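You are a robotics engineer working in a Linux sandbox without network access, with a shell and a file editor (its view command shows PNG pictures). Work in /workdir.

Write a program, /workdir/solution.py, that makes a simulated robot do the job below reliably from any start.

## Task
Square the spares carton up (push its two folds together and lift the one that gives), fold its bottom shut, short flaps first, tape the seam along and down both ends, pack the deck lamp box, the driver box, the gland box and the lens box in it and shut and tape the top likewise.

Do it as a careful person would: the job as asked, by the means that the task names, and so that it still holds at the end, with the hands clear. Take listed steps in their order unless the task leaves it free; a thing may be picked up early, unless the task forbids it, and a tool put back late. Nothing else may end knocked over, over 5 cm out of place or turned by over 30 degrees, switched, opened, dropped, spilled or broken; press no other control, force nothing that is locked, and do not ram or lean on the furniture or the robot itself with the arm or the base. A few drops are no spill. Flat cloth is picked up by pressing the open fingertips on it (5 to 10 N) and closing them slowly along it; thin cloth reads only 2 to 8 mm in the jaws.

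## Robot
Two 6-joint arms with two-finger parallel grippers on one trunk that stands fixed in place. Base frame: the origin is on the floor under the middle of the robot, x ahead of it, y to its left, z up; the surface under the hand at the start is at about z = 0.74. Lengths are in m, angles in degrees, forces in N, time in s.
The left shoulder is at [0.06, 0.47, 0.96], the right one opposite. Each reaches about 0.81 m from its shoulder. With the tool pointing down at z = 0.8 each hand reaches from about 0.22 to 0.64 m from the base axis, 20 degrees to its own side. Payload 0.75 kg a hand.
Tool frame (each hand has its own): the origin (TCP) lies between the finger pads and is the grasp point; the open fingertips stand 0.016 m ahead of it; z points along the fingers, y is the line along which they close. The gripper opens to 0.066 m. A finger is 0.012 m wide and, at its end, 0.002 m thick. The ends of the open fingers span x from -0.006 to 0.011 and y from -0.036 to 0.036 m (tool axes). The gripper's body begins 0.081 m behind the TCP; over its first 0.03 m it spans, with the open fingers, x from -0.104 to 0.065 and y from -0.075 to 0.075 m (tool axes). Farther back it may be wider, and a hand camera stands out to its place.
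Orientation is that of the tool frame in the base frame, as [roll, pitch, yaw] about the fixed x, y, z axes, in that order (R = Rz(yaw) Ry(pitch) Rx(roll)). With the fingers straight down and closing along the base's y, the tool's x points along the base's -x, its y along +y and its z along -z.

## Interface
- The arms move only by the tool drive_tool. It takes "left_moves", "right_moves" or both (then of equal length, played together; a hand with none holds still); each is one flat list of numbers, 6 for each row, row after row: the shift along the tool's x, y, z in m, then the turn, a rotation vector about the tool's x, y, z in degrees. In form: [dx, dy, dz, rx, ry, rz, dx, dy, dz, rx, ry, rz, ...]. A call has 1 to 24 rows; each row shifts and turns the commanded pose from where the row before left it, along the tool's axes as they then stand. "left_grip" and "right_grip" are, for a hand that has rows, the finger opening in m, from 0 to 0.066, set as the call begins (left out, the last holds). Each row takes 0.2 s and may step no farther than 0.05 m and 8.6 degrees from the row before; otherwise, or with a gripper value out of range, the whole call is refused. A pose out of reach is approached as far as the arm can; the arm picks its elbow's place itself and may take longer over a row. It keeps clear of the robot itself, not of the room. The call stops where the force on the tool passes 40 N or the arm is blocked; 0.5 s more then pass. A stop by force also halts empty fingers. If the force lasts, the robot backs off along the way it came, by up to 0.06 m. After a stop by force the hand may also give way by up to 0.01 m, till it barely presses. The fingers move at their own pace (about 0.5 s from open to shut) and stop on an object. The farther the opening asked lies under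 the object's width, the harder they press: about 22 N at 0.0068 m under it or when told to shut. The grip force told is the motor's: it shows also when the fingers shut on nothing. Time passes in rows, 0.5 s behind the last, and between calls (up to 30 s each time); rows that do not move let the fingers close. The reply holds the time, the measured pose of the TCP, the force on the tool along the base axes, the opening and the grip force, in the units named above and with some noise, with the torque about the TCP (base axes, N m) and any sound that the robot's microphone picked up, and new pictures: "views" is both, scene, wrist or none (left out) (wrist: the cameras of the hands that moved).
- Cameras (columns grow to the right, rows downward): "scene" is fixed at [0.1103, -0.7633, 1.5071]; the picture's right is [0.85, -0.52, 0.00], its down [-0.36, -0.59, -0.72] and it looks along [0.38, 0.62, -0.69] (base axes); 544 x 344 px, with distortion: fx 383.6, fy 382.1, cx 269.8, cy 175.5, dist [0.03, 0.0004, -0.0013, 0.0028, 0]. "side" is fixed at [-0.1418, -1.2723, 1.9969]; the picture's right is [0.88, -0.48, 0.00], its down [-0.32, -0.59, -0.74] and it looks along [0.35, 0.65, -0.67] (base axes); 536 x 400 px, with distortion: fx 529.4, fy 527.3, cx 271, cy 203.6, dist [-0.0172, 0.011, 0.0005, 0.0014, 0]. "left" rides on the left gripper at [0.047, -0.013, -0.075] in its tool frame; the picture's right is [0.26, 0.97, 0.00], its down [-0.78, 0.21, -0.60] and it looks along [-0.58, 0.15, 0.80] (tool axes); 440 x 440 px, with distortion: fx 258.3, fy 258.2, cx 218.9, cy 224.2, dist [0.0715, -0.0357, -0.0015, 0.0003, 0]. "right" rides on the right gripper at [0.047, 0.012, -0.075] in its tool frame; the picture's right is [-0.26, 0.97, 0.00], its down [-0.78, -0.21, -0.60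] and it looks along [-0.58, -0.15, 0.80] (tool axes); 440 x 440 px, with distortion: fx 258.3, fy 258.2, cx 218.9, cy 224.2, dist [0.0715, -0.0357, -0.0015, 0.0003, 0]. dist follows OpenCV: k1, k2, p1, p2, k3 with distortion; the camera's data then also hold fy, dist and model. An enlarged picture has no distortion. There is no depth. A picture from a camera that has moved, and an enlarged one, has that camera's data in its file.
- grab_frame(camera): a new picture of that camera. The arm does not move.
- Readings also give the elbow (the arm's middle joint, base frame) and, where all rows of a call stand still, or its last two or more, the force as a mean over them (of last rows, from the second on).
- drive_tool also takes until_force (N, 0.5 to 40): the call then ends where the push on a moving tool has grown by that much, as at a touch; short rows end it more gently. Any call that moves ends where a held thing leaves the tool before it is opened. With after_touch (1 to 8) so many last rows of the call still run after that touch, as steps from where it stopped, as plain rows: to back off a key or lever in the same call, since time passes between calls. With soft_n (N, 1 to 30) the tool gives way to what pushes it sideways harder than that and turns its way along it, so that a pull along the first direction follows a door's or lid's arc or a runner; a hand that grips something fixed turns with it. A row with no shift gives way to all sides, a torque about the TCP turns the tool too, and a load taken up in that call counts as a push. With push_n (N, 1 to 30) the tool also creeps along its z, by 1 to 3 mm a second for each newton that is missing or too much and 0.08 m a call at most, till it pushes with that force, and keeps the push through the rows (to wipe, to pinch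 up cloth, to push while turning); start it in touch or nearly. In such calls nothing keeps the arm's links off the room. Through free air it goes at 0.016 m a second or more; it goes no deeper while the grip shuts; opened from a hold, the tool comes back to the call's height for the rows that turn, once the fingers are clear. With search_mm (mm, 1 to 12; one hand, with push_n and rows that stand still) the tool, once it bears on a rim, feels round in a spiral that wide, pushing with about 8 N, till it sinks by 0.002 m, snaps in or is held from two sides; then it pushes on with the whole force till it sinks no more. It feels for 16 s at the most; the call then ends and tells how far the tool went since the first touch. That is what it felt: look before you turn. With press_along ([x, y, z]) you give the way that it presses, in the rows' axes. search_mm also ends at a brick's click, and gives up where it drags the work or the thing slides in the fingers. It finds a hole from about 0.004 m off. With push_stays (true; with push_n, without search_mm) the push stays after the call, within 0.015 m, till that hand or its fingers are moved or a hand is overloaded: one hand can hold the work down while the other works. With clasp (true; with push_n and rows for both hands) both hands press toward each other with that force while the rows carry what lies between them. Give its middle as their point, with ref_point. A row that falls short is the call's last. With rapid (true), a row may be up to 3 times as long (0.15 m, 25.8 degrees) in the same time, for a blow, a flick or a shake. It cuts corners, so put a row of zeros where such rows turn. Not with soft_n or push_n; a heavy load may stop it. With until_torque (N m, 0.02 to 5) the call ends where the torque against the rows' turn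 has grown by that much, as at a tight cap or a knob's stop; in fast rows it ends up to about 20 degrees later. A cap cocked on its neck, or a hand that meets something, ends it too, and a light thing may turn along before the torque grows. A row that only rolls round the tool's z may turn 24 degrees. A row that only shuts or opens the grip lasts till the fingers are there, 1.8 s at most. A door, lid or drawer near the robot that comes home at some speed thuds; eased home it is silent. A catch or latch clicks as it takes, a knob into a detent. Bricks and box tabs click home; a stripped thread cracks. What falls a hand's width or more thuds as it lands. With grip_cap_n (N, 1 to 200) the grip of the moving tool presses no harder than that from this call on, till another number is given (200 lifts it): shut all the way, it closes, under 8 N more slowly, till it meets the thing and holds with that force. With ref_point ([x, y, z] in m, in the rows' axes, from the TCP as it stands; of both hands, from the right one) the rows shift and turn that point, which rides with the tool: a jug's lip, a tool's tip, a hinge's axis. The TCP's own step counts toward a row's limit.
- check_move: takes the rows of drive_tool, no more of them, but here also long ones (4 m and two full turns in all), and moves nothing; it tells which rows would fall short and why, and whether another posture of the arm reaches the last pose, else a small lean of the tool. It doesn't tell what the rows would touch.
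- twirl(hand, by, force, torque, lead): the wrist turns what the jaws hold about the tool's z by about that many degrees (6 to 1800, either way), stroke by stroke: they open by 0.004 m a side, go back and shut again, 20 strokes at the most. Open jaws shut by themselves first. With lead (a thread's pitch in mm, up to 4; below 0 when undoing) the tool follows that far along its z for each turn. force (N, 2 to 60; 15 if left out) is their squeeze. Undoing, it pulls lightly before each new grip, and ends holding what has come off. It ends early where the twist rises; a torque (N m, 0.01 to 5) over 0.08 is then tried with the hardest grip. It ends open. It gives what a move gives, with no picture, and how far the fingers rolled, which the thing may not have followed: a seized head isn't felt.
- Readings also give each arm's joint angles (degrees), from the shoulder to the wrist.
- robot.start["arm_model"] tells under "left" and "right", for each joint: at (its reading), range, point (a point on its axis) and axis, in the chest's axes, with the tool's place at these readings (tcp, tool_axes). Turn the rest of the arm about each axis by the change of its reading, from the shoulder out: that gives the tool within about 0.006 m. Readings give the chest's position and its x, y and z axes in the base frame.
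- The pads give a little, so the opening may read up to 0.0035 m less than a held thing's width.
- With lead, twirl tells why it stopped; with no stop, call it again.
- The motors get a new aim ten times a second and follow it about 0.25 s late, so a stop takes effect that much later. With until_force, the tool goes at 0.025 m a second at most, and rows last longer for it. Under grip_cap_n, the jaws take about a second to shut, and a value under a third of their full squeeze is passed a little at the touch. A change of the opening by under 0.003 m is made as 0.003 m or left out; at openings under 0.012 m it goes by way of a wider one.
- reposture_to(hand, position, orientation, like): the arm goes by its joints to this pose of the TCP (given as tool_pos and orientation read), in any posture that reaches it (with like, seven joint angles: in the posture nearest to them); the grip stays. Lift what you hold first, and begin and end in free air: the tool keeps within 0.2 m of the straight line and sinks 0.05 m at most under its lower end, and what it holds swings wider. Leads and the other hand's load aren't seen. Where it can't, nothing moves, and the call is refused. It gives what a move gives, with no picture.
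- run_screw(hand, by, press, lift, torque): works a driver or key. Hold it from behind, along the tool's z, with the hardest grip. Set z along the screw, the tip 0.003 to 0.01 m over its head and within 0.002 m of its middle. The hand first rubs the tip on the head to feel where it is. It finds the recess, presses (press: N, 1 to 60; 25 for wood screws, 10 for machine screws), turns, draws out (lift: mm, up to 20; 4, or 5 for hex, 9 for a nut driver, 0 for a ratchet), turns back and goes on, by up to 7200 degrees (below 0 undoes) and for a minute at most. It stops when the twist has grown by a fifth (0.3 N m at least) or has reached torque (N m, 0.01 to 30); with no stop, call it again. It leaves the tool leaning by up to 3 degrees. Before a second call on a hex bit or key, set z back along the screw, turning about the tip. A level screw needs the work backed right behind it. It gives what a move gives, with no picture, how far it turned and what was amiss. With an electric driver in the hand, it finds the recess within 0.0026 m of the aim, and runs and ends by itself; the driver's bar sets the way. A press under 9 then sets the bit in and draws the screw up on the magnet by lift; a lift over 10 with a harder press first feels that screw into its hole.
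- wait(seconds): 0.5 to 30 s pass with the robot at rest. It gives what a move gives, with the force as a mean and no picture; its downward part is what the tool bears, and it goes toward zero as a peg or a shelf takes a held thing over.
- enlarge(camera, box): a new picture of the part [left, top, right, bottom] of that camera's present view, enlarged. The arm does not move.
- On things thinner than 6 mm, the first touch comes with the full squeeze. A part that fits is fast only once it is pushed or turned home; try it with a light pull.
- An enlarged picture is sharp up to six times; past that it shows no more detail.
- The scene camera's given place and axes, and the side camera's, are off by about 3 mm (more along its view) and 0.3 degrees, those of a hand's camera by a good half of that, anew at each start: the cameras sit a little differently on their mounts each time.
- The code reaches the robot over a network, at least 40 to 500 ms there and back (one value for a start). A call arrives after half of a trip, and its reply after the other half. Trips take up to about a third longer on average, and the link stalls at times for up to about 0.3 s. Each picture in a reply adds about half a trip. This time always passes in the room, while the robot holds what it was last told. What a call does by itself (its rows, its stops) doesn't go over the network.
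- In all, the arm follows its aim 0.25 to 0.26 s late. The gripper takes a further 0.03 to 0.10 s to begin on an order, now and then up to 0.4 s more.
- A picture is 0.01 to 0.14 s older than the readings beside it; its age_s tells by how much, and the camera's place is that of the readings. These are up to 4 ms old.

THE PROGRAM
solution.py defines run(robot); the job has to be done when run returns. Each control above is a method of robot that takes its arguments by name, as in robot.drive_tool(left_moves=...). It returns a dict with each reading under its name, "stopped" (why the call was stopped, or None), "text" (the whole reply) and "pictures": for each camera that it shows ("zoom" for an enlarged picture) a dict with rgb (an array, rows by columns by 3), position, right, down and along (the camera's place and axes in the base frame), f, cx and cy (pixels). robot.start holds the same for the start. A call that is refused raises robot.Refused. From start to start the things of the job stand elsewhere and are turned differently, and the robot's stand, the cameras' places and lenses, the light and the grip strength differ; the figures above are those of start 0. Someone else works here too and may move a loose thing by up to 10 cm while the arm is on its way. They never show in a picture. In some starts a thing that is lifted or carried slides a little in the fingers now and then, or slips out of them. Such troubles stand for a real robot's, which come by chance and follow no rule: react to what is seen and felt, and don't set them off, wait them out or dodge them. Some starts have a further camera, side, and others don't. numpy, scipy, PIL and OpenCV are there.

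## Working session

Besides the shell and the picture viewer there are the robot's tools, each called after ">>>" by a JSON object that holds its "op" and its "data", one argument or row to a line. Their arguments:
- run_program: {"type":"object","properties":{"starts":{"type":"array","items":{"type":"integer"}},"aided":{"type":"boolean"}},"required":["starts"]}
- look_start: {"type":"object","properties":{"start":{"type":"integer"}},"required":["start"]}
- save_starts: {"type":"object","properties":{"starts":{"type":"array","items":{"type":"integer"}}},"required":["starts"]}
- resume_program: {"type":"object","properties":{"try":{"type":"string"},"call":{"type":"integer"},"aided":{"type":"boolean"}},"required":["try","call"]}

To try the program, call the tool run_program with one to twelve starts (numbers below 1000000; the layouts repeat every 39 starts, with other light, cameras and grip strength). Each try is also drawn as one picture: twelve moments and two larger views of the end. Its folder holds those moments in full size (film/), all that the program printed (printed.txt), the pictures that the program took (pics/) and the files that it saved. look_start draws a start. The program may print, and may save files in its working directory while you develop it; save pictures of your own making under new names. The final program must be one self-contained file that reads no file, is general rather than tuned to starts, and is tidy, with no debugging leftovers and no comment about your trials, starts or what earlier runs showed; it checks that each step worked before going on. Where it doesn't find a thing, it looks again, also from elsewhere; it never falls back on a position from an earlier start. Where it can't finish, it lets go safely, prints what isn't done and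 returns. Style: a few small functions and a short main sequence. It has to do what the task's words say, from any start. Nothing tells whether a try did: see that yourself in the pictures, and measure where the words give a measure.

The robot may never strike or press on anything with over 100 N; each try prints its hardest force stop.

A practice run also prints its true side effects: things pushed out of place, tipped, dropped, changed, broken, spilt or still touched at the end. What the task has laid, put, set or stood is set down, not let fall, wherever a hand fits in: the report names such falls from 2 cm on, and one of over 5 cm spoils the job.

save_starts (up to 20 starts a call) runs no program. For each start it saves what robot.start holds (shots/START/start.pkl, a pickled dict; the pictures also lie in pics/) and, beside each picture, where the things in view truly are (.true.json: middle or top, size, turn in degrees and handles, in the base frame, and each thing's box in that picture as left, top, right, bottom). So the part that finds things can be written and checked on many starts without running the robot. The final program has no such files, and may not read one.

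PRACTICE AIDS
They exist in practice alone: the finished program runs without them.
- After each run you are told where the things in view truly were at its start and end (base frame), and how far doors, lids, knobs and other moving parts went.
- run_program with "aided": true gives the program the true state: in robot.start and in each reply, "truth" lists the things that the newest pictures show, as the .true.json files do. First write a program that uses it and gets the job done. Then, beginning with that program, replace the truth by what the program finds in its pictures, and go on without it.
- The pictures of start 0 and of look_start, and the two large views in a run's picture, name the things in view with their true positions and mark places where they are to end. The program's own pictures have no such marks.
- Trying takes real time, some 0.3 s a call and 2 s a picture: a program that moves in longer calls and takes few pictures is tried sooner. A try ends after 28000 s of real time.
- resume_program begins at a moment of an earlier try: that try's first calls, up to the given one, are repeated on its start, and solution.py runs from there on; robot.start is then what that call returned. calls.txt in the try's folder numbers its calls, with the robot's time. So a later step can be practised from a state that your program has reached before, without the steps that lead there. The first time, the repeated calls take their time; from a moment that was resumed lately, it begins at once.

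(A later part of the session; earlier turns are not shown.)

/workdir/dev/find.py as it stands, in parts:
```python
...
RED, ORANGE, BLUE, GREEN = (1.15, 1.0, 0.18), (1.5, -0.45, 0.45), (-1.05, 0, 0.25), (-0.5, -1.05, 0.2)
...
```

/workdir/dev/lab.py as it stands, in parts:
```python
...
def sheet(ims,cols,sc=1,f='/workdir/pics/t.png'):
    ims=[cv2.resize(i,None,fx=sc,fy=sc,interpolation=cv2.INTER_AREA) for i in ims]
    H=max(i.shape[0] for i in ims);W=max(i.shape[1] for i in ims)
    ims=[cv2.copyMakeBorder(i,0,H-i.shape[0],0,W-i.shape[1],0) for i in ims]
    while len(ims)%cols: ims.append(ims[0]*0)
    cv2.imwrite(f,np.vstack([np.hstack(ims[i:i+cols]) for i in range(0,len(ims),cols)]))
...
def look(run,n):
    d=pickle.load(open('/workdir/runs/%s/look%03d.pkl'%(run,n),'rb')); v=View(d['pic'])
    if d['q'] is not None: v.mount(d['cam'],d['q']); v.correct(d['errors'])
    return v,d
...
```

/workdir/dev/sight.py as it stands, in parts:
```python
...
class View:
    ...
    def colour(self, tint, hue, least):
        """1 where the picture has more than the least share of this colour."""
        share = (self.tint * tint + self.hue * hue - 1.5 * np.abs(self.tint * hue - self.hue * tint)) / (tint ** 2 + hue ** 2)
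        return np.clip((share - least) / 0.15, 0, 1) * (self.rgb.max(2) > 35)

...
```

>>> {"op": "run_program", "data": {
  "starts": [1,13,18,20,26],
  "aided": true
}}

```text
start 1: the program ran to its end; ended at 1199 s after 499 calls; force stops 10, the hardest at 58 N; side effects: none; picture: runs/081_start1/film.png
truly, at the start (base frame, m): spares carton middle [0.388, -0.267, 0.742], turned -105.0 degrees; deck lamp box middle [0.549, 0.063, 0.761], turned -144.0 degrees; spares carton inside top [0.345, -0.256, 0.818], turned -105.0 degrees; driver box middle [0.302, -0.028, 0.755], turned -78.0 degrees; gland box middle [0.535, -0.132, 0.756], turned 13.0 degrees; lens box middle [0.433, 0.011, 0.753], turned 122.0 degrees; spares carton back wall middle [0.349, -0.412, 0.751], turned to 178.0 degrees (shut 90.0, open 0.0); spares carton back top flap middle [0.435, -0.435, 0.751], turned to 0.0 degrees (shut 90.0, open 0.0); spares carton left wall middle [0.397, -0.234, 0.748], turned to 2.0 degrees (shut 90.0, open 0.0); spares carton front top flap middle [0.474, -0.29, 0.742], turned to 0.0 degrees (shut 90.0, open 0.0); spares carton left top flap middle [0.479, -0.256, 0.748], turned to 0.0 degrees (shut 90.0, open 0.0); spares carton right wall middle [0.34, -0.446, 0.744], turned to 2.0 degrees (shut 90.0, open 0.0); spares carton back bottom flap middle [0.264, -0.389, 0.751], turned to 0.0 degrees (shut 90.0, open 0.0); spares carton front bottom flap middle [0.302, -0.244, 0.742], turned to 0.0 degrees (shut 90.0, open 0.0); spares carton right top flap middle [0.422, -0.468, 0.744], turned to -0.0 degrees (shut 90.0, open 0.0); spares carton left bottom flap middle [0.315, -0.212, 0.748], turned to 0.0 degrees (shut 90.0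, open 0.0)
truly, at the end (base frame, m): spares carton middle [0.397, -0.266, 0.743], turned -117.0 degrees; deck lamp box middle [0.549, 0.063, 0.761], turned -144.0 degrees; spares carton inside top [0.357, -0.246, 0.819], turned -117.0 degrees; driver box middle [0.302, -0.028, 0.755], turned -78.0 degrees; gland box middle [0.535, -0.132, 0.756], turned 13.0 degrees; lens box middle [0.433, 0.011, 0.753], turned 122.0 degrees; spares carton back wall middle [0.329, -0.399, 0.751], turned to 178.0 degrees (shut 90.0, open 0.0); spares carton right wall middle [0.313, -0.431, 0.744], turned to 2.0 degrees (shut 90.0, open 0.0); spares carton right top flap middle [0.389, -0.469, 0.744], turned to 0.1 degrees (shut 90.0, open 0.0); spares carton back top flap middle [0.408, -0.44, 0.75], turned to 0.3 degrees (shut 90.0, open 0.0); red tape gun middle [0.455, -0.478, 0.769], turned 0.0 degrees; spares carton right bottom flap middle [0.237, -0.392, 0.744], turned to 0.2 degrees (shut 90.0, open 0.0); spares carton back bottom flap middle [0.25, -0.359, 0.75], turned to 0.1 degrees (shut 90.0, open 0.0); spares carton front top flap middle [0.476, -0.306, 0.743], turned to 0.3 degrees (shut 90.0, open 0.0); spares carton left wall middle [0.413, -0.234, 0.749], turned to 2.0 degrees (shut 90.0, open 0.0); spares carton front bottom flap middle [0.317, -0.226, 0.743], turned to 0.2 degrees (shut 90.0, open 0.0)
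truly, parts that move: spares carton back wall turns from 90 (shut) to 0 (open) degrees: 178 at the start, 178 to 178 on the way, 178 at the end; spares carton back top flap turns from 90 (shut) to 0 (open) degrees: 0 at the start, 0 to 0.5 on the way, 0.3 at the end; spares carton left wall turns from 90 (shut) to 0 (open) degrees: 2 at the start, 2 to 2 on the way, 2 at the end; spares carton front top flap turns from 90 (shut) to 0 (open) degrees: 0 at the start, 0 to 0.9 on the way, 0.3 at the end; spares carton left top flap turns from 90 (shut) to 0 (open) degrees: 0 at the start, -0.9 to 0 on the way, 0 at the end; spares carton right wall turns from 90 (shut) to 0 (open) degrees: 2 at the start, 2 to 2 on the way, 2 at the end; spares carton back bottom flap turns from 90 (shut) to 0 (open) degrees: 0 at the start, 0 to 0.1 on the way, 0.1 at the end; spares carton front bottom flap turns from 90 (shut) to 0 (open) degrees: 0 at the start, -0.1 to 0.3 on the way, 0.2 at the end
Broke off: a move was cut short (stopped in row 1 (right hand): the force on the tool passed its limit at 58 N (the readings are from after the stop); the commanded pose is now the measured one).
Broke off: a move was cut short (stopped in row 1 (right hand): the force on the tool passed its limit at 44 N (the readings are from after the stop); the commanded pose is now the measured one).
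Broke off: a move was cut short (stopped in row 1 (right hand): the force on the tool passed its limit at 47 N (the readings are from after the stop); the commanded pose is now the measured one).
Broke off: a move was cut short (stopped in row 1 (right hand): the force on the tool passed its limit at 45 N (the readings are from after the stop); the commanded pose is now the measured one).
Broke off: a move was cut short (stopped in row 1 (right hand): the force on the tool passed its limit at 50 N (the readings are from after the stop); the commanded pose is now the measured one).
Broke off: a move was cut short (stopped in row 1 (right hand): the force on the tool passed its limit at 48 N (the readings are from after the stop); the commanded pose is now the measured one).
Broke off: a move was cut short (stopped in row 1 (right hand): the force on the tool passed its limit at 44 N (the readings are from after the stop); the commanded pose is now the measured one).
Broke off: a move was cut short (stopped in row 1 (right hand): the force on the tool passed its limit at 44 N (the readings are from after the stop); the commanded pose is now the measured one).
Broke off: a move was cut short (stopped in row 1 (right hand): the force on the tool passed its limit at 55 N (the readings are from after the stop); the commanded pose is now the measured one).
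Broke off: a move was cut short (stopped in row 1 (right hand): the force on the tool passed its limit at 47 N (the readings are from after the stop); the commanded pose is now the measured one).

start 13: the program ran to its end; ended at 1179 s after 543 calls; force stops 0; side effects: none; picture: runs/081_start13/film.png
truly, at the start (base frame, m): spares carton middle [0.454, -0.168, 0.742], turned -104.0 degrees; deck lamp box middle [0.461, 0.046, 0.761], turned 52.0 degrees; spares carton inside top [0.411, -0.157, 0.818], turned -104.0 degrees; driver box middle [0.535, 0.142, 0.755], turned 24.0 degrees; gland box middle [0.43, 0.14, 0.756], turned -88.0 degrees; lens box middle [0.658, 0.187, 0.753], turned -123.0 degrees; spares carton back bottom flap middle [0.331, -0.291, 0.751], turned to 0.0 degrees (shut 90.0, open 0.0); spares carton back wall middle [0.417, -0.313, 0.751], turned to 178.0 degrees (shut 90.0, open 0.0); spares carton front bottom flap middle [0.368, -0.146, 0.742], turned to 0.0 degrees (shut 90.0, open 0.0); spares carton right wall middle [0.408, -0.347, 0.744], turned to 2.0 degrees (shut 90.0, open 0.0); spares carton left bottom flap middle [0.381, -0.113, 0.748], turned to 0.0 degrees (shut 90.0, open 0.0); spares carton left wall middle [0.463, -0.134, 0.748], turned to 2.0 degrees (shut 90.0, open 0.0); spares carton back top flap middle [0.503, -0.335, 0.751], turned to 0.0 degrees (shut 90.0, open 0.0); spares carton right top flap middle [0.49, -0.368, 0.744], turned to -0.0 degrees (shut 90.0, open 0.0); spares carton front top flap middle [0.54, -0.19, 0.742], turned to 0.0 degrees (shut 90.0, open 0.0); spares carton left top flap middle [0.545, -0.155, 0.748], turned to 0.0 degrees (shut 90.0, open 0.0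)
truly, at the end (base frame, m): spares carton middle [0.434, -0.147, 0.746], turned -101.0 degrees; deck lamp box middle [0.461, 0.046, 0.761], turned 52.0 degrees; spares carton inside top [0.39, -0.142, 0.822], turned -101.0 degrees; driver box middle [0.535, 0.142, 0.755], turned 24.0 degrees; gland box middle [0.43, 0.14, 0.756], turned -88.0 degrees; lens box middle [0.658, 0.187, 0.753], turned -123.0 degrees; red tape gun middle [0.513, -0.436, 0.771], turned 73.0 degrees; spares carton right top flap middle [0.482, -0.345, 0.742], turned to -0.0 degrees (shut 90.0, open 0.0); spares carton back top flap middle [0.493, -0.312, 0.749], turned to 0.5 degrees (shut 90.0, open 0.0); spares carton back wall middle [0.406, -0.295, 0.749], turned to 178.0 degrees (shut 90.0, open 0.0); spares carton back bottom flap middle [0.318, -0.278, 0.749], turned to 0.2 degrees (shut 90.0, open 0.0); spares carton front top flap middle [0.521, -0.164, 0.746], turned to 0.9 degrees (shut 90.0, open 0.0)
truly, parts that move: spares carton back bottom flap turns from 90 (shut) to 0 (open) degrees: 0 at the start, 0 to 0.3 on the way, 0.2 at the end; spares carton back wall turns from 90 (shut) to 0 (open) degrees: 178 at the start, 178 to 178 on the way, 178 at the end; spares carton front bottom flap turns from 90 (shut) to 0 (open) degrees: 0 at the start, -0.1 to 0.2 on the way, 0.1 at the end; spares carton right wall turns from 90 (shut) to 0 (open) degrees: 2 at the start, 2 to 2 on the way, 2 at the end; spares carton left bottom flap turns from 90 (shut) to 0 (open) degrees: 0 at the start, 0 to 0.3 on the way, 0.2 at the end; spares carton left wall turns from 90 (shut) to 0 (open) degrees: 2 at the start, 2 to 2 on the way, 2 at the end; spares carton back top flap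 turns from 90 (shut) to 0 (open) degrees: 0 at the start, 0 to 0.5 on the way, 0.5 at the end; spares carton right top flap turns from 90 (shut) to 0 (open) degrees: -0 at the start, -0.1 to 0.1 on the way, -0 at the end
Broke off: a move was cut short (stopped (right hand): the held thing left the tool; the commanded pose is now the measured one).
Broke off: the tape gun's handle isn't in the fingers.
Broke off: the tape gun's handle isn't in the fingers.
Broke off: the tape gun's handle isn't in the fingers.
Broke off: the tape gun's handle isn't in the fingers.
Broke off: the tape gun's handle isn't in the fingers.
Broke off: the tape gun's handle isn't in the fingers.
Broke off: the tape gun's handle isn't in the fingers.
Broke off: the tape gun's handle isn't in the fingers.
Broke off: the tape gun's handle isn't in the fingers.
Broke off: the tape gun's handle isn't in the fingers.

start 18: the program ran to its end; ended at 145 s after 89 calls; force stops 0; side effects: none; picture: runs/081_start18/film.png
truly, at the start (base frame, m): spares carton middle [0.272, -0.229, 0.742], turned -87.0 degrees; deck lamp box middle [0.364, -0.045, 0.761], turned -86.0 degrees; spares carton inside top [0.228, -0.232, 0.818], turned -87.0 degrees; driver box middle [0.327, 0.072, 0.755], turned 25.0 degrees; gland box middle [0.392, 0.168, 0.756], turned 170.0 degrees; lens box middle [0.528, 0.045, 0.753], turned -59.0 degrees; leaflet middle [0.593, -0.267, 0.873], turned -92.0 degrees; spares carton back top flap middle [0.369, -0.374, 0.751], turned to 0.0 degrees (shut 90.0, open 0.0); spares carton right top flap middle [0.367, -0.409, 0.744], turned to -0.0 degrees (shut 90.0, open 0.0); spares carton back wall middle [0.281, -0.379, 0.751], turned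 to 178.0 degrees (shut 90.0, open 0.0); spares carton front top flap middle [0.361, -0.224, 0.742], turned to 0.0 degrees (shut 90.0, open 0.0); spares carton right wall middle [0.283, -0.414, 0.744], turned to 2.0 degrees (shut 90.0, open 0.0); spares carton left top flap middle [0.355, -0.189, 0.748], turned to 0.0 degrees (shut 90.0, open 0.0); spares carton left wall middle [0.27, -0.194, 0.748], turned to 2.0 degrees (shut 90.0, open 0.0); spares carton back bottom flap middle [0.192, -0.384, 0.751], turned to 0.0 degrees (shut 90.0, open 0.0); spares carton right bottom flap middle [0.198, -0.419, 0.744], turned to -0.0 degrees (shut 90.0, open 0.0)
truly, at the end (base frame, m): deck lamp box middle [0.364, -0.045, 0.761], turned -86.0 degrees; spares carton inside top [0.228, -0.232, 0.818], turned -87.0 degrees; driver box middle [0.327, 0.072, 0.755], turned 25.0 degrees; gland box middle [0.392, 0.168, 0.756], turned 170.0 degrees; lens box middle [0.528, 0.045, 0.753], turned -59.0 degrees; spares carton back top flap middle [0.369, -0.374, 0.751], turned to 0.0 degrees (shut 90.0, open 0.0); spares carton back wall middle [0.281, -0.379, 0.751], turned to 178.0 degrees (shut 90.0, open 0.0); spares carton right top flap middle [0.367, -0.409, 0.744], turned to -0.0 degrees (shut 90.0, open 0.0); spares carton right wall middle [0.283, -0.414, 0.744], turned to 2.0 degrees (shut 90.0, open 0.0); spares carton back bottom flap middle [0.192, -0.384, 0.751], turned to 0.0 degrees (shut 90.0, open 0.0); spares carton front top flap middle [0.361, -0.224, 0.742], turned to 0.0 degrees (shut 90.0, open 0.0); spares carton right bottom flap middle [0.198, -0.419, 0.744], turned to -0.0 degrees (shut 90.0, open 0.0); spares carton left top flap middle [0.355, -0.189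, 0.748], turned to 0.0 degrees (shut 90.0, open 0.0); spares carton left wall middle [0.27, -0.194, 0.748], turned to 2.0 degrees (shut 90.0, open 0.0); leaflet middle [0.593, -0.267, 0.873], turned -92.0 degrees; spares carton front bottom flap middle [0.183, -0.234, 0.742], turned to 0.0 degrees (shut 90.0, open 0.0)
truly, parts that move: spares carton back top flap turns from 90 (shut) to 0 (open) degrees: 0 at the start, 0 to 0 on the way, 0 at the end; spares carton right top flap turns from 90 (shut) to 0 (open) degrees: -0 at the start, -0 to -0 on the way, -0 at the end; spares carton back wall turns from 90 (shut) to 0 (open) degrees: 178 at the start, 178 to 178 on the way, 178 at the end; spares carton front top flap turns from 90 (shut) to 0 (open) degrees: 0 at the start, 0 to 0 on the way, 0 at the end; spares carton right wall turns from 90 (shut) to 0 (open) degrees: 2 at the start, 2 to 2 on the way, 2 at the end; spares carton left top flap turns from 90 (shut) to 0 (open) degrees: 0 at the start, 0 to 0 on the way, 0 at the end; spares carton left wall turns from 90 (shut) to 0 (open) degrees: 2 at the start, 2 to 2 on the way, 2 at the end; spares carton back bottom flap turns from 90 (shut) to 0 (open) degrees: 0 at the start, 0 to 0 on the way, 0 at the end

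start 20: the program ran to its end; ended at 978 s after 436 calls; force stops 0; side effects: none; picture: runs/081_start20/film.png
truly, at the start (base frame, m): spares carton middle [0.453, -0.211, 0.742], turned -112.0 degrees; deck lamp box middle [0.384, 0.27, 0.761], turned -146.0 degrees; spares carton inside top [0.411, -0.194, 0.818], turned -112.0 degrees; driver box middle [0.428, 0.038, 0.755], turned 94.0 degrees; gland box middle [0.279, 0.043, 0.756], turned -140.0 degrees; lens box middle [0.538, 0.071, 0.753], turned 175.0 degrees; spares carton back bottom flap middle [0.314, -0.317, 0.751], turned to 0.0 degrees (shut 90.0, open 0.0); spares carton front bottom flap middle [0.37, -0.178, 0.742], turned to 0.0 degrees (shut 90.0, open 0.0); spares carton left bottom flap middle [0.387, -0.147, 0.748], turned to 0.0 degrees (shut 90.0, open 0.0); spares carton back wall middle [0.397, -0.35, 0.751], turned to 178.0 degrees (shut 90.0, open 0.0); spares carton right bottom flap middle [0.305, -0.351, 0.744], turned to -0.0 degrees (shut 90.0, open 0.0); spares carton left wall middle [0.466, -0.178, 0.748], turned to 2.0 degrees (shut 90.0, open 0.0); spares carton right wall middle [0.384, -0.383, 0.744], turned to 2.0 degrees (shut 90.0, open 0.0); spares carton back top flap middle [0.479, -0.383, 0.751], turned to 0.0 degrees (shut 90.0, open 0.0); spares carton front top flap middle [0.535, -0.244, 0.742], turned to 0.0 degrees (shut 90.0, open 0.0); spares carton left top flap middle [0.544, -0.21, 0.748], turned to 0.0 degrees (shut 90.0, open 0.0)
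truly, at the end (base frame, m): spares carton middle [0.444, -0.165, 0.742], turned -111.0 degrees; deck lamp box middle [0.384, 0.27, 0.761], turned -146.0 degrees; spares carton inside top [0.403, -0.148, 0.818], turned -111.0 degrees; driver box middle [0.428, 0.038, 0.755], turned 94.0 degrees; gland box middle [0.279, 0.043, 0.756], turned -140.0 degrees; lens box middle [0.538, 0.071, 0.753], turned 175.0 degrees; red tape gun middle [0.389, -0.608, 0.769], turned 19.0 degrees; spares carton right wall middle [0.376, -0.337, 0.744], turned to 2.0 degrees (shut 90.0, open 0.0); spares carton right bottom flap middle [0.297, -0.306, 0.744], turned to 0.1 degrees (shut 90.0, open 0.0); spares carton right top flap middle [0.455, -0.368, 0.744], turned to 0.0 degrees (shut 90.0, open 0.0); spares carton back wall middle [0.389, -0.304, 0.751], turned to 178.0 degrees (shut 90.0, open 0.0); spares carton back bottom flap middle [0.307, -0.272, 0.751], turned to 0.2 degrees (shut 90.0, open 0.0); spares carton back top flap middle [0.472, -0.337, 0.751], turned to 0.4 degrees (shut 90.0, open 0.0)
truly, parts that move: spares carton back bottom flap turns from 90 (shut) to 0 (open) degrees: 0 at the start, 0 to 0.2 on the way, 0.2 at the end; spares carton front bottom flap turns from 90 (shut) to 0 (open) degrees: 0 at the start, 0 to 0.1 on the way, 0 at the end; spares carton left bottom flap turns from 90 (shut) to 0 (open) degrees: 0 at the start, 0 to 0.4 on the way, 0.4 at the end; spares carton back wall turns from 90 (shut) to 0 (open) degrees: 178 at the start, 178 to 178 on the way, 178 at the end; spares carton right bottom flap turns from 90 (shut) to 0 (open) degrees: -0 at the start, -0 to 0.1 on the way, 0.1 at the end; spares carton left wall turns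 from 90 (shut) to 0 (open) degrees: 2 at the start, 2 to 2 on the way, 2 at the end; spares carton right wall turns from 90 (shut) to 0 (open) degrees: 2 at the start, 2 to 2 on the way, 2 at the end; spares carton back top flap turns from 90 (shut) to 0 (open) degrees: 0 at the start, 0 to 0.6 on the way, 0.4 at the end
Broke off: a move was cut short (stopped in row 10 (right hand): the held thing left the tool; the commanded pose is now the measured one).
Broke off: the tape gun's handle isn't in the fingers.
Broke off: a move was cut short (stopped in row 2 (right hand): the held thing left the tool; the commanded pose is now the measured one).
Broke off: the tape gun's handle isn't in the fingers.

start 26: the program ran to its end; ended at 522 s after 230 calls; force stops 0; side effects: none; picture: runs/081_start26/film.png
truly, at the start (base frame, m): spares carton middle [0.273, -0.207, 0.742], turned -85.0 degrees; deck lamp box middle [0.318, 0.05, 0.761], turned 29.0 degrees; spares carton inside top [0.228, -0.21, 0.818], turned -85.0 degrees; driver box middle [0.52, 0.09, 0.755], turned -2.0 degrees; gland box middle [0.232, 0.228, 0.756], turned -76.0 degrees; lens box middle [0.444, 0.016, 0.753], turned -167.0 degrees; leaflet middle [0.56, -0.253, 0.873], turned -97.0 degrees; spares carton back top flap middle [0.374, -0.349, 0.751], turned to 0.0 degrees (shut 90.0, open 0.0); spares carton front top flap middle [0.361, -0.199, 0.742], turned to 0.0 degrees (shut 90.0, open 0.0); spares carton back wall middle [0.285, -0.356, 0.751], turned to 178.0 degrees (shut 90.0, open 0.0); spares carton left top flap middle [0.355, -0.165, 0.748], turned to 0.0 degrees (shut 90.0, open 0.0); spares carton right top flap middle [0.373, -0.384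, 0.744], turned to -0.0 degrees (shut 90.0, open 0.0); spares carton left wall middle [0.27, -0.172, 0.748], turned to 2.0 degrees (shut 90.0, open 0.0); spares carton back bottom flap middle [0.197, -0.363, 0.751], turned to 0.0 degrees (shut 90.0, open 0.0); spares carton front bottom flap middle [0.184, -0.214, 0.742], turned to 0.0 degrees (shut 90.0, open 0.0); spares carton left bottom flap middle [0.185, -0.179, 0.748], turned to 0.0 degrees (shut 90.0, open 0.0)
truly, at the end (base frame, m): spares carton middle [0.268, -0.182, 0.742], turned -96.0 degrees; deck lamp box middle [0.318, 0.05, 0.761], turned 29.0 degrees; spares carton inside top [0.224, -0.177, 0.819], turned -96.0 degrees; driver box middle [0.52, 0.09, 0.755], turned -2.0 degrees; gland box middle [0.232, 0.228, 0.756], turned -76.0 degrees; lens box middle [0.444, 0.016, 0.753], turned -167.0 degrees; red tape gun middle [0.401, -0.577, 0.769], turned 7.0 degrees; spares carton right wall middle [0.247, -0.366, 0.744], turned to 2.0 degrees (shut 90.0, open 0.0); spares carton right top flap middle [0.332, -0.375, 0.744], turned to -0.1 degrees (shut 90.0, open 0.0); spares carton back wall middle [0.251, -0.331, 0.751], turned to 178.0 degrees (shut 90.0, open 0.0); spares carton back top flap middle [0.339, -0.341, 0.751], turned to 0.5 degrees (shut 90.0, open 0.0); spares carton back bottom flap middle [0.163, -0.321, 0.751], turned to 0.2 degrees (shut 90.0, open 0.0)
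truly, parts that move: spares carton back top flap turns from 90 (shut) to 0 (open) degrees: 0 at the start, 0 to 0.5 on the way, 0.5 at the end; spares carton front top flap turns from 90 (shut) to 0 (open) degrees: 0 at the start, 0 to 0.4 on the way, 0.4 at the end; spares carton back wall turns from 90 (shut) to 0 (open) degrees: 178 at the start, 178 to 178 on the way, 178 at the end; spares carton left top flap turns from 90 (shut) to 0 (open) degrees: 0 at the start, 0 to 0 on the way, -0 at the end; spares carton right top flap turns from 90 (shut) to 0 (open) degrees: -0 at the start, -0.1 to -0 on the way, -0.1 at the end; spares carton left wall turns from 90 (shut) to 0 (open) degrees: 2 at the start, 2 to 2 on the way, 2 at the end; spares carton back bottom flap turns from 90 (shut) to 0 (open) degrees: 0 at the start, 0 to 0.2 on the way, 0.2 at the end; spares carton front bottom flap turns from 90 (shut) to 0 (open) degrees: 0 at the start, 0 to 0 on the way, 0 at the end
Broke off: a thing is no longer where it was seen.
Broke off: a thing is no longer where it was seen.
```

```bash
cd /workdir; for s in 1 13 18 20 26; do echo "--- $s"; sed 's/ | .*//; s/(the readings.*//; s/the commanded pose.*//' runs/081_start$s/log.txt | grep -v "gun#\|CLEAR None\|nudges\|^==\| >#\|flat" | cut -c1-150 | head -40; done
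```

```text
--- 1
   ! #44 heard: thud
DROP 0 [570,-471,789] y126 t90 h[625,-547,772] #47
  handle#65 [605,-540] [618,-550,770] [-0.52  0.74  0.43] zz0.07 q0.87 err [-4,-6,-4] [570,-471,789] y126 t90 h[625,-547,772]
  fetched#75 [382,-663,772] y37 t179 h[297,-706,772]
  handle#93 [310,-675] [285,-707,747] [0.78 0.61 0.17] zz0.97 q0.82 err [-7,-9,-15] [374,-658,767] y37 t176 h[289,-701,761]
  fetched#104 [381,-668,769] y18 t0 h[298,-713,769]
DROP 1 [554,-495,827] y76 t90 h[542,-542,908] #119
  handle#139 [545,-475] [540,-547,898] [ 0.22  0.59 -0.78] zz-0.19 q0.84 err [-3,-8,-7] [554,-495,827] y76 t90 h[542,-542,908]
  fetched#148 [382,-714,769] y-3 t0 h[288,-728,769]
   ! #165 heard: thud, thud, thud
DROP 2 [495,-471,770] y98 t172 h[491,-566,763] #168
  handle#187 [470,-570] [486,-570,759] [-0.19  0.95  0.26] zz0.96 q0.81 err [-4,-8,-5] [495,-471,770] y98 t172 h[491,-566,763]
  fetched#197 [381,-668,769] y18 t0 h[298,-714,769]
   ! swing off [-0.  0.  0. -9.  0. 10.]
   ! swing off [-0.  0.  0. -9.  0. 10.]
DROP 3 [455,-478,769] y0 t180 h[362,-461,769] #215
  handle#243 [350,-470] None None [455,-478,769] y0 t180 h[362,-461,769]
  handle#249 [495,-515] [357,-464,756] [ 1.   -0.01 -0.05] zz1.00 q0.84 err [-10,-3,-13] [455,-478,769] y0 t180 h[362,-461,769]
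#252 R[329,-464,764] e[0,0,0] F[-3,0,10] stopped in row 1 (right hand): the force on the tool passed its limit at 58 N 
  fetched#252 [455,-478,769] y0 t179 h[361,-461,767]
  CLEAR a move was cut short (stopped in row 1 (right hand): the force on the tool passed its limit at 58 N 
  handle#274 [345,-470] [369,-466,756] [ 1.   -0.01 -0.09] zz1.00 q0.92 err [3,-5,-13] [455,-478,769] y0 t180 h[362,-461,769]
#277 R[342,-465,764] e[0,0,0] F[-2,0,5] stopped in row 1 (right hand): the force on the tool passed its limit at 44 N 
  fetched#277 [455,-478,769] y0 t179 h[361,-461,767]
  CLEAR a move was cut short (stopped in row 1 (right hand): the force on the tool passed its limit at 44 N 
  handle#298 [345,-470] None None [455,-478,769] y0 t180 h[362,-461,769]
  handle#304 [495,-515] [357,-464,756] [ 1.   -0.02 -0.03] zz1.00 q0.86 err [-10,-3,-13] [455,-478,769] y0 t180 h[362,-461,769]
#307 R[329,-463,764] e[0,0,0] F[-2,0,9] stopped in row 1 (right hand): the force on the tool passed its limit at 47 N 
  fetched#307 [455,-478,769] y0 t179 h[361,-461,767]
  CLEAR a move was cut short (stopped in row 1 (right hand): the force on the tool passed its limit at 47 N 
  handle#328 [345,-470] [369,-467,756] [ 1.   -0.02 -0.09] zz1.00 q0.94 err [3,-6,-13] [455,-478,769] y0 t180 h[362,-461,769]
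#331 R[342,-466,764] e[0,0,0] F[-1,0,7] stopped in row 1 (right hand): the force on the tool passed its limit at 45 N 
  fetched#331 [455,-478,769] y0 t179 h[361,-461,767]
  CLEAR a move was cut short (stopped in row 1 (right hand): the force on the tool passed its limit at 45 N 
  handle#352 [350,-470] [369,-466,756] [ 1.   -0.02 -0.09] zz1.00 q0.94 err [2,-5,-12] [455,-478,769] y0 t180 h[362,-461,769]
#356 R[341,-466,764] e[0,0,0] F[-1,0,10] stopped in row 1 (right hand): the force on the tool passed its limit at 50 N 
  fetched#356 [455,-478,769] y0 t179 h[361,-461,767]
  CLEAR a move was cut short (stopped in row 1 (right hand): the force on the tool passed its limit at 50 N 
  handle#377 [355,-470] [369,-466,756] [ 1.   -0.01 -0.08] zz1.00 q0.93 err [3,-5,-13] [455,-478,769] y0 t180 h[362,-461,769]
#380 R[342,-465,764] e[0,0,0] F[-2,0,6] stopped in row 1 (right hand): the force on the tool passed its limit at 48 N 
--- 13
   ! #44 heard: thud
DROP 0 [578,-469,772] y122 t4 h[642,-539,765] #47
DROP 1 [413,-655,789] y118 t90 h[456,-738,772] #64
  handle#82 [440,-725] [445,-740,771] [-0.41  0.82  0.4 ] zz-0.15 q0.91 err [-9,-6,-3] [413,-655,789] y118 t90 h[456,-738,772]
  fetched#91 [493,-512,768] y21 t177 h[400,-530,763]
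  handle#109 [390,-535] [398,-536,753] [0.93 0.35 0.04] zz1.00 q0.89 err [-6,-7,-8] [493,-512,767] y21 t176 h[400,-530,761]
  fetched#121 [501,-526,769] y11 t0 h[412,-560,769]
   ! #134 heard: thud, thud
DROP 2 [506,-489,789] y135 t90 h[573,-555,772] #137
  handle#155 [550,-550] [562,-558,772] [-0.64  0.66  0.4 ] zz-0.05 q0.90 err [-9,-6,-2] [506,-489,789] y135 t90 h[573,-555,772]
  fetched#166 [494,-501,768] y22 t177 h[401,-520,763]
  handle#184 [390,-525] [399,-526,753] [0.93 0.37 0.04] zz1.00 q0.89 err [-5,-7,-8] [493,-501,767] y22 t176 h[400,-520,761]
  fetched#195 [500,-526,769] y11 t0 h[411,-561,769]
   ! swing off [ 0.  0.  0. -5.  0.  5.]
DROP 3 [578,-563,827] y18 t90 h[531,-579,908] #211
  handle#241 [595,-540] [530,-587,898] [ 0.64  0.15 -0.76] zz0.02 q0.81 err [-4,-9,-7] [578,-563,827] y18 t90 h[531,-579,908]
  fetched#251 [493,-575,771] y2 t5 h[400,-597,773]
   ! #263 heard: thud
#263 jump R[477,-477,1239] e[0,0,0] F[-1,0,0] w0 stopped (right hand): the held thing left the tool; 
  CLEAR a move was cut short (stopped (right hand): the held thing left the tool; 
  handle#295 [460,-515] [459,-522,782] [ 0.4  -0.03 -0.91] zz-0.11 q0.64 err [-13,-1,16] [513,-436,771] y73 t174 h[470,-521,771]
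  fetched#299 [513,-436,771] y73 t174 h[470,-521,771]
  CLEAR the tape gun's handle isn't in the fingers
  handle#321 [455,-530] [457,-523,785] [ 0.41 -0.03 -0.91] zz-0.09 q0.64 err [-15,-2,18] [513,-436,771] y73 t174 h[470,-521,771]
  fetched#324 [513,-436,771] y73 t174 h[470,-521,771]
  CLEAR the tape gun's handle isn't in the fingers
  handle#346 [460,-515] [458,-523,784] [ 0.39 -0.04 -0.92] zz-0.10 q0.67 err [-13,-1,17] [513,-436,771] y73 t174 h[470,-521,771]
  fetched#349 [513,-436,771] y73 t174 h[470,-521,771]
  CLEAR the tape gun's handle isn't in the fingers
  handle#371 [460,-515] [458,-523,782] [ 0.39 -0.06 -0.92] zz-0.09 q0.68 err [-13,-2,15] [513,-436,771] y73 t174 h[470,-521,771]
  fetched#375 [513,-436,771] y73 t174 h[470,-521,771]
  CLEAR the tape gun's handle isn't in the fingers
  handle#397 [460,-515] [459,-523,782] [ 0.39 -0.06 -0.92] zz-0.09 q0.67 err [-13,-1,16] [513,-436,771] y73 t174 h[470,-521,771]
  fetched#401 [513,-436,771] y73 t174 h[470,-521,771]
  CLEAR the tape gun's handle isn't in the fingers
  handle#423 [455,-525] [457,-523,785] [ 0.41 -0.05 -0.91] zz-0.09 q0.65 err [-15,-2,18] [513,-436,771] y73 t174 h[470,-521,771]
  fetched#427 [513,-436,771] y73 t174 h[470,-521,771]
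  CLEAR the tape gun's handle isn't in the fingers
  handle#449 [460,-515] [458,-523,783] [ 0.4  -0.04 -0.92] zz-0.10 q0.63 err [-14,-2,16] [513,-436,771] y73 t174 h[470,-521,771]
  fetched#453 [513,-436,771] y73 t174 h[470,-521,771]
--- 18
--- 20
   ! #44 heard: thud, thud
DROP 0 [502,-508,773] y85 t5 h[511,-603,767] #47
#54 R[517,-553,896] e[0,0,0] F[-2,1,-2] w22 stopped in row 10 (right hand): the held thing left the tool; 
  CLEAR a move was cut short (stopped in row 10 (right hand): the held thing left the tool; 
DROP 1 [449,-574,936] y84 t95 h[442,-617,1020] #84
  handle#102 [445,-610] [462,-624,771] [-0.69  0.59  0.41] zz-0.01 q0.87 err [1,2,-3] [393,-567,789] y140 t90 h[464,-628,772]
  fetched#113 [376,-580,768] y39 t176 h[292,-625,761]
  handle#131 [285,-625] [298,-622,758] [ 0.8   0.59 -0.07] zz0.99 q0.86 err [2,1,-3] [376,-580,768] y39 t176 h[292,-625,761]
#136 R[317,-629,1071] e[0,0,0] F[2,-1,1] w0 stopped in row 22 (right hand): the held thing left the tool; 
  fetched#136 [550,-644,769] y112 t0 h[601,-724,769]
  CLEAR the tape gun's handle isn't in the fingers
DROP 2 [548,-481,789] y137 t90 h[616,-545,772] #155
  handle#173 [600,-530] [614,-540,770] [-0.66  0.63  0.41] zz-0.09 q0.92 err [1,2,-3] [548,-481,789] y137 t90 h[616,-545,772]
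  fetched#183 [342,-574,767] y59 t176 h[279,-645,761]
  handle#201 [280,-635] [272,-649,771] [0.29 0.79 0.53] zz0.81 q0.86 err [-8,-8,7] [342,-574,767] y59 t176 h[279,-645,761]
  fetched#210 [403,-601,769] y20 t0 h[321,-649,769]
   ! leeway right 0.3205711662231323
DROP 3 [470,-575,789] y124 t90 h[522,-653,772] #225
  handle#253 [510,-630] [521,-647,770] [ 0.49 -0.76 -0.41] zz0.08 q0.89 err [-3,9,0] [470,-575,789] y124 t90 h[522,-653,772]
#258 R[505,-624,782] e[0,0,0] F[3,-1,0] w35 stopped in row 2 (right hand): the held thing left the tool; 
  fetched#258 [468,-574,789] y126 t90 h[523,-649,772]
  CLEAR a move was cut short (stopped in row 2 (right hand): the held thing left the tool; 
  handle#280 [510,-630] [522,-644,771] [ 0.53 -0.74 -0.41] zz0.15 q0.90 err [-3,9,1] [468,-574,789] y126 t90 h[523,-649,772]
  fetched#289 [371,-681,789] y58 t90 h[322,-760,772]
  handle#307 [360,-725] [323,-753,780] [0.38 0.76 0.53] zz0.85 q0.87 err [-1,3,5] [371,-681,789] y58 t90 h[322,-760,772]
  fetched#317 [394,-626,786] y19 t90 h[308,-656,758]
  handle#335 [320,-645] [313,-653,756] [0.93 0.34 0.11] zz0.17 q0.89 err [1,2,-2] [394,-626,786] y19 t90 h[308,-656,758]
#340 R[286,-663,1014] e[0,0,0] F[1,0,1] w0 stopped in row 11 (right hand): the held thing left the tool; 
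  fetched#340 [392,-624,786] y17 t90 h[305,-651,758]
  CLEAR the tape gun's handle isn't in the fingers
  handle#362 [320,-640] [311,-649,756] [0.94 0.31 0.11] zz0.14 q0.89 err [2,1,-2] [392,-624,786] y17 t90 h[305,-651,758]
  fetched#372 [400,-608,767] y36 t176 h[314,-648,761]
  handle#390 [310,-645] [320,-645,757] [ 0.84  0.55 -0.06] zz0.98 q0.89 err [2,1,-4] [400,-608,767] y36 t176 h[314,-648,761]
  fetched#402 [392,-606,769] y21 t0 h[311,-655,769]
TIDY [389,-608,769] y19 t0 h[306,-655,769] t978
--- 26
DROP 0 [451,-434,768] y132 t176 h[502,-515,761] #47
  handle#65 [490,-520] [505,-512,754] [-0.68  0.73  0.1 ] zz0.99 q0.77 err [6,-1,-7] [451,-434,768] y132 t176 h[502,-515,761]
  fetched#75 [409,-578,769] y8 t0 h[319,-608,769]
   ! swing off [-0.  0. -1.  5.  1. -6.]
DROP 1 [481,-560,946] y61 t92 h[458,-600,1030] #91
  CLEAR a thing is no longer where it was seen
  CLEAR a thing is no longer where it was seen
  handle#122 [405,-675] [393,-690,775] [0.43 0.78 0.45] zz-0.47 q0.87 err [2,2,1] [438,-616,789] y58 t90 h[389,-695,772]
  fetched#131 [422,-611,769] y-19 t0 h[328,-596,769]
   ! leeway right -1.407013986681335
   ! leeway right -1.485956843527532
   ! leeway right -1.485956843527532
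   ! leeway right -1.485956843527532
   ! leeway right -1.1597179159409734
   ! #144 heard: thud
DROP 2 [438,-406,827] y89 t90 h[437,-456,908] #147
  handle#165 [615,-420] [448,-441,871] [ 0.04  0.5  -0.87] zz0.05 q0.76 err [11,12,-33] [438,-406,827] y89 t90 h[437,-456,908]
  fetched#176 [361,-616,829] y-6 t61 h[301,-621,902]
DROP 3 [404,-587,769] y-164 t0 h[489,-544,769] #195
TIDY [401,-577,769] y7 t0 h[310,-606,769] t521
```

```bash
cd /workdir; head -12 runs/081_start18/log.txt | cut -c1-120; tail -2 runs/081_start18/log.txt | cut -c1-200; cat > /tmp/s1.py <<'E'
exec(open('/workdir/dev/lab.py').read())
ims=[]
for r,ns in (('081_start13',(291,293,295)),('081_start20',(249,251,253)),('081_start18',(33,35,37)),('081_start1',(239,241,243))):
    have=sorted(int(f[-7:-4]) for f in glob.glob('/workdir/runs/%s/look*.pkl'%r)); ns=[k for k in have if k<=ns[-1]][-3:]
    for n in ns:
        v,d=look(r,n); im=d['pic']['rgb'][:,:,::-1].copy(); m=np.dstack([v.colour(*ORANGE)*0,v.colour(*ORANGE),v.colour(*RED)])
        ims.append(np.hstack([im,(m*255).astype(np.uint8)]))
sheet(ims,3,0.6)
E
python3 /tmp/s1.py
```

```text
== s_cal after call 0 t 0.0
File "solution.py", line 1888, in s_cal File "solution.py", line 702, in calibrate <run_path>.Failed: the flat carton wa
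== s_cal after call 0 t 0.0
File "solution.py", line 1888, in s_cal File "solution.py", line 702, in calibrate <run_path>.Failed: the flat carton wasn't found 
```

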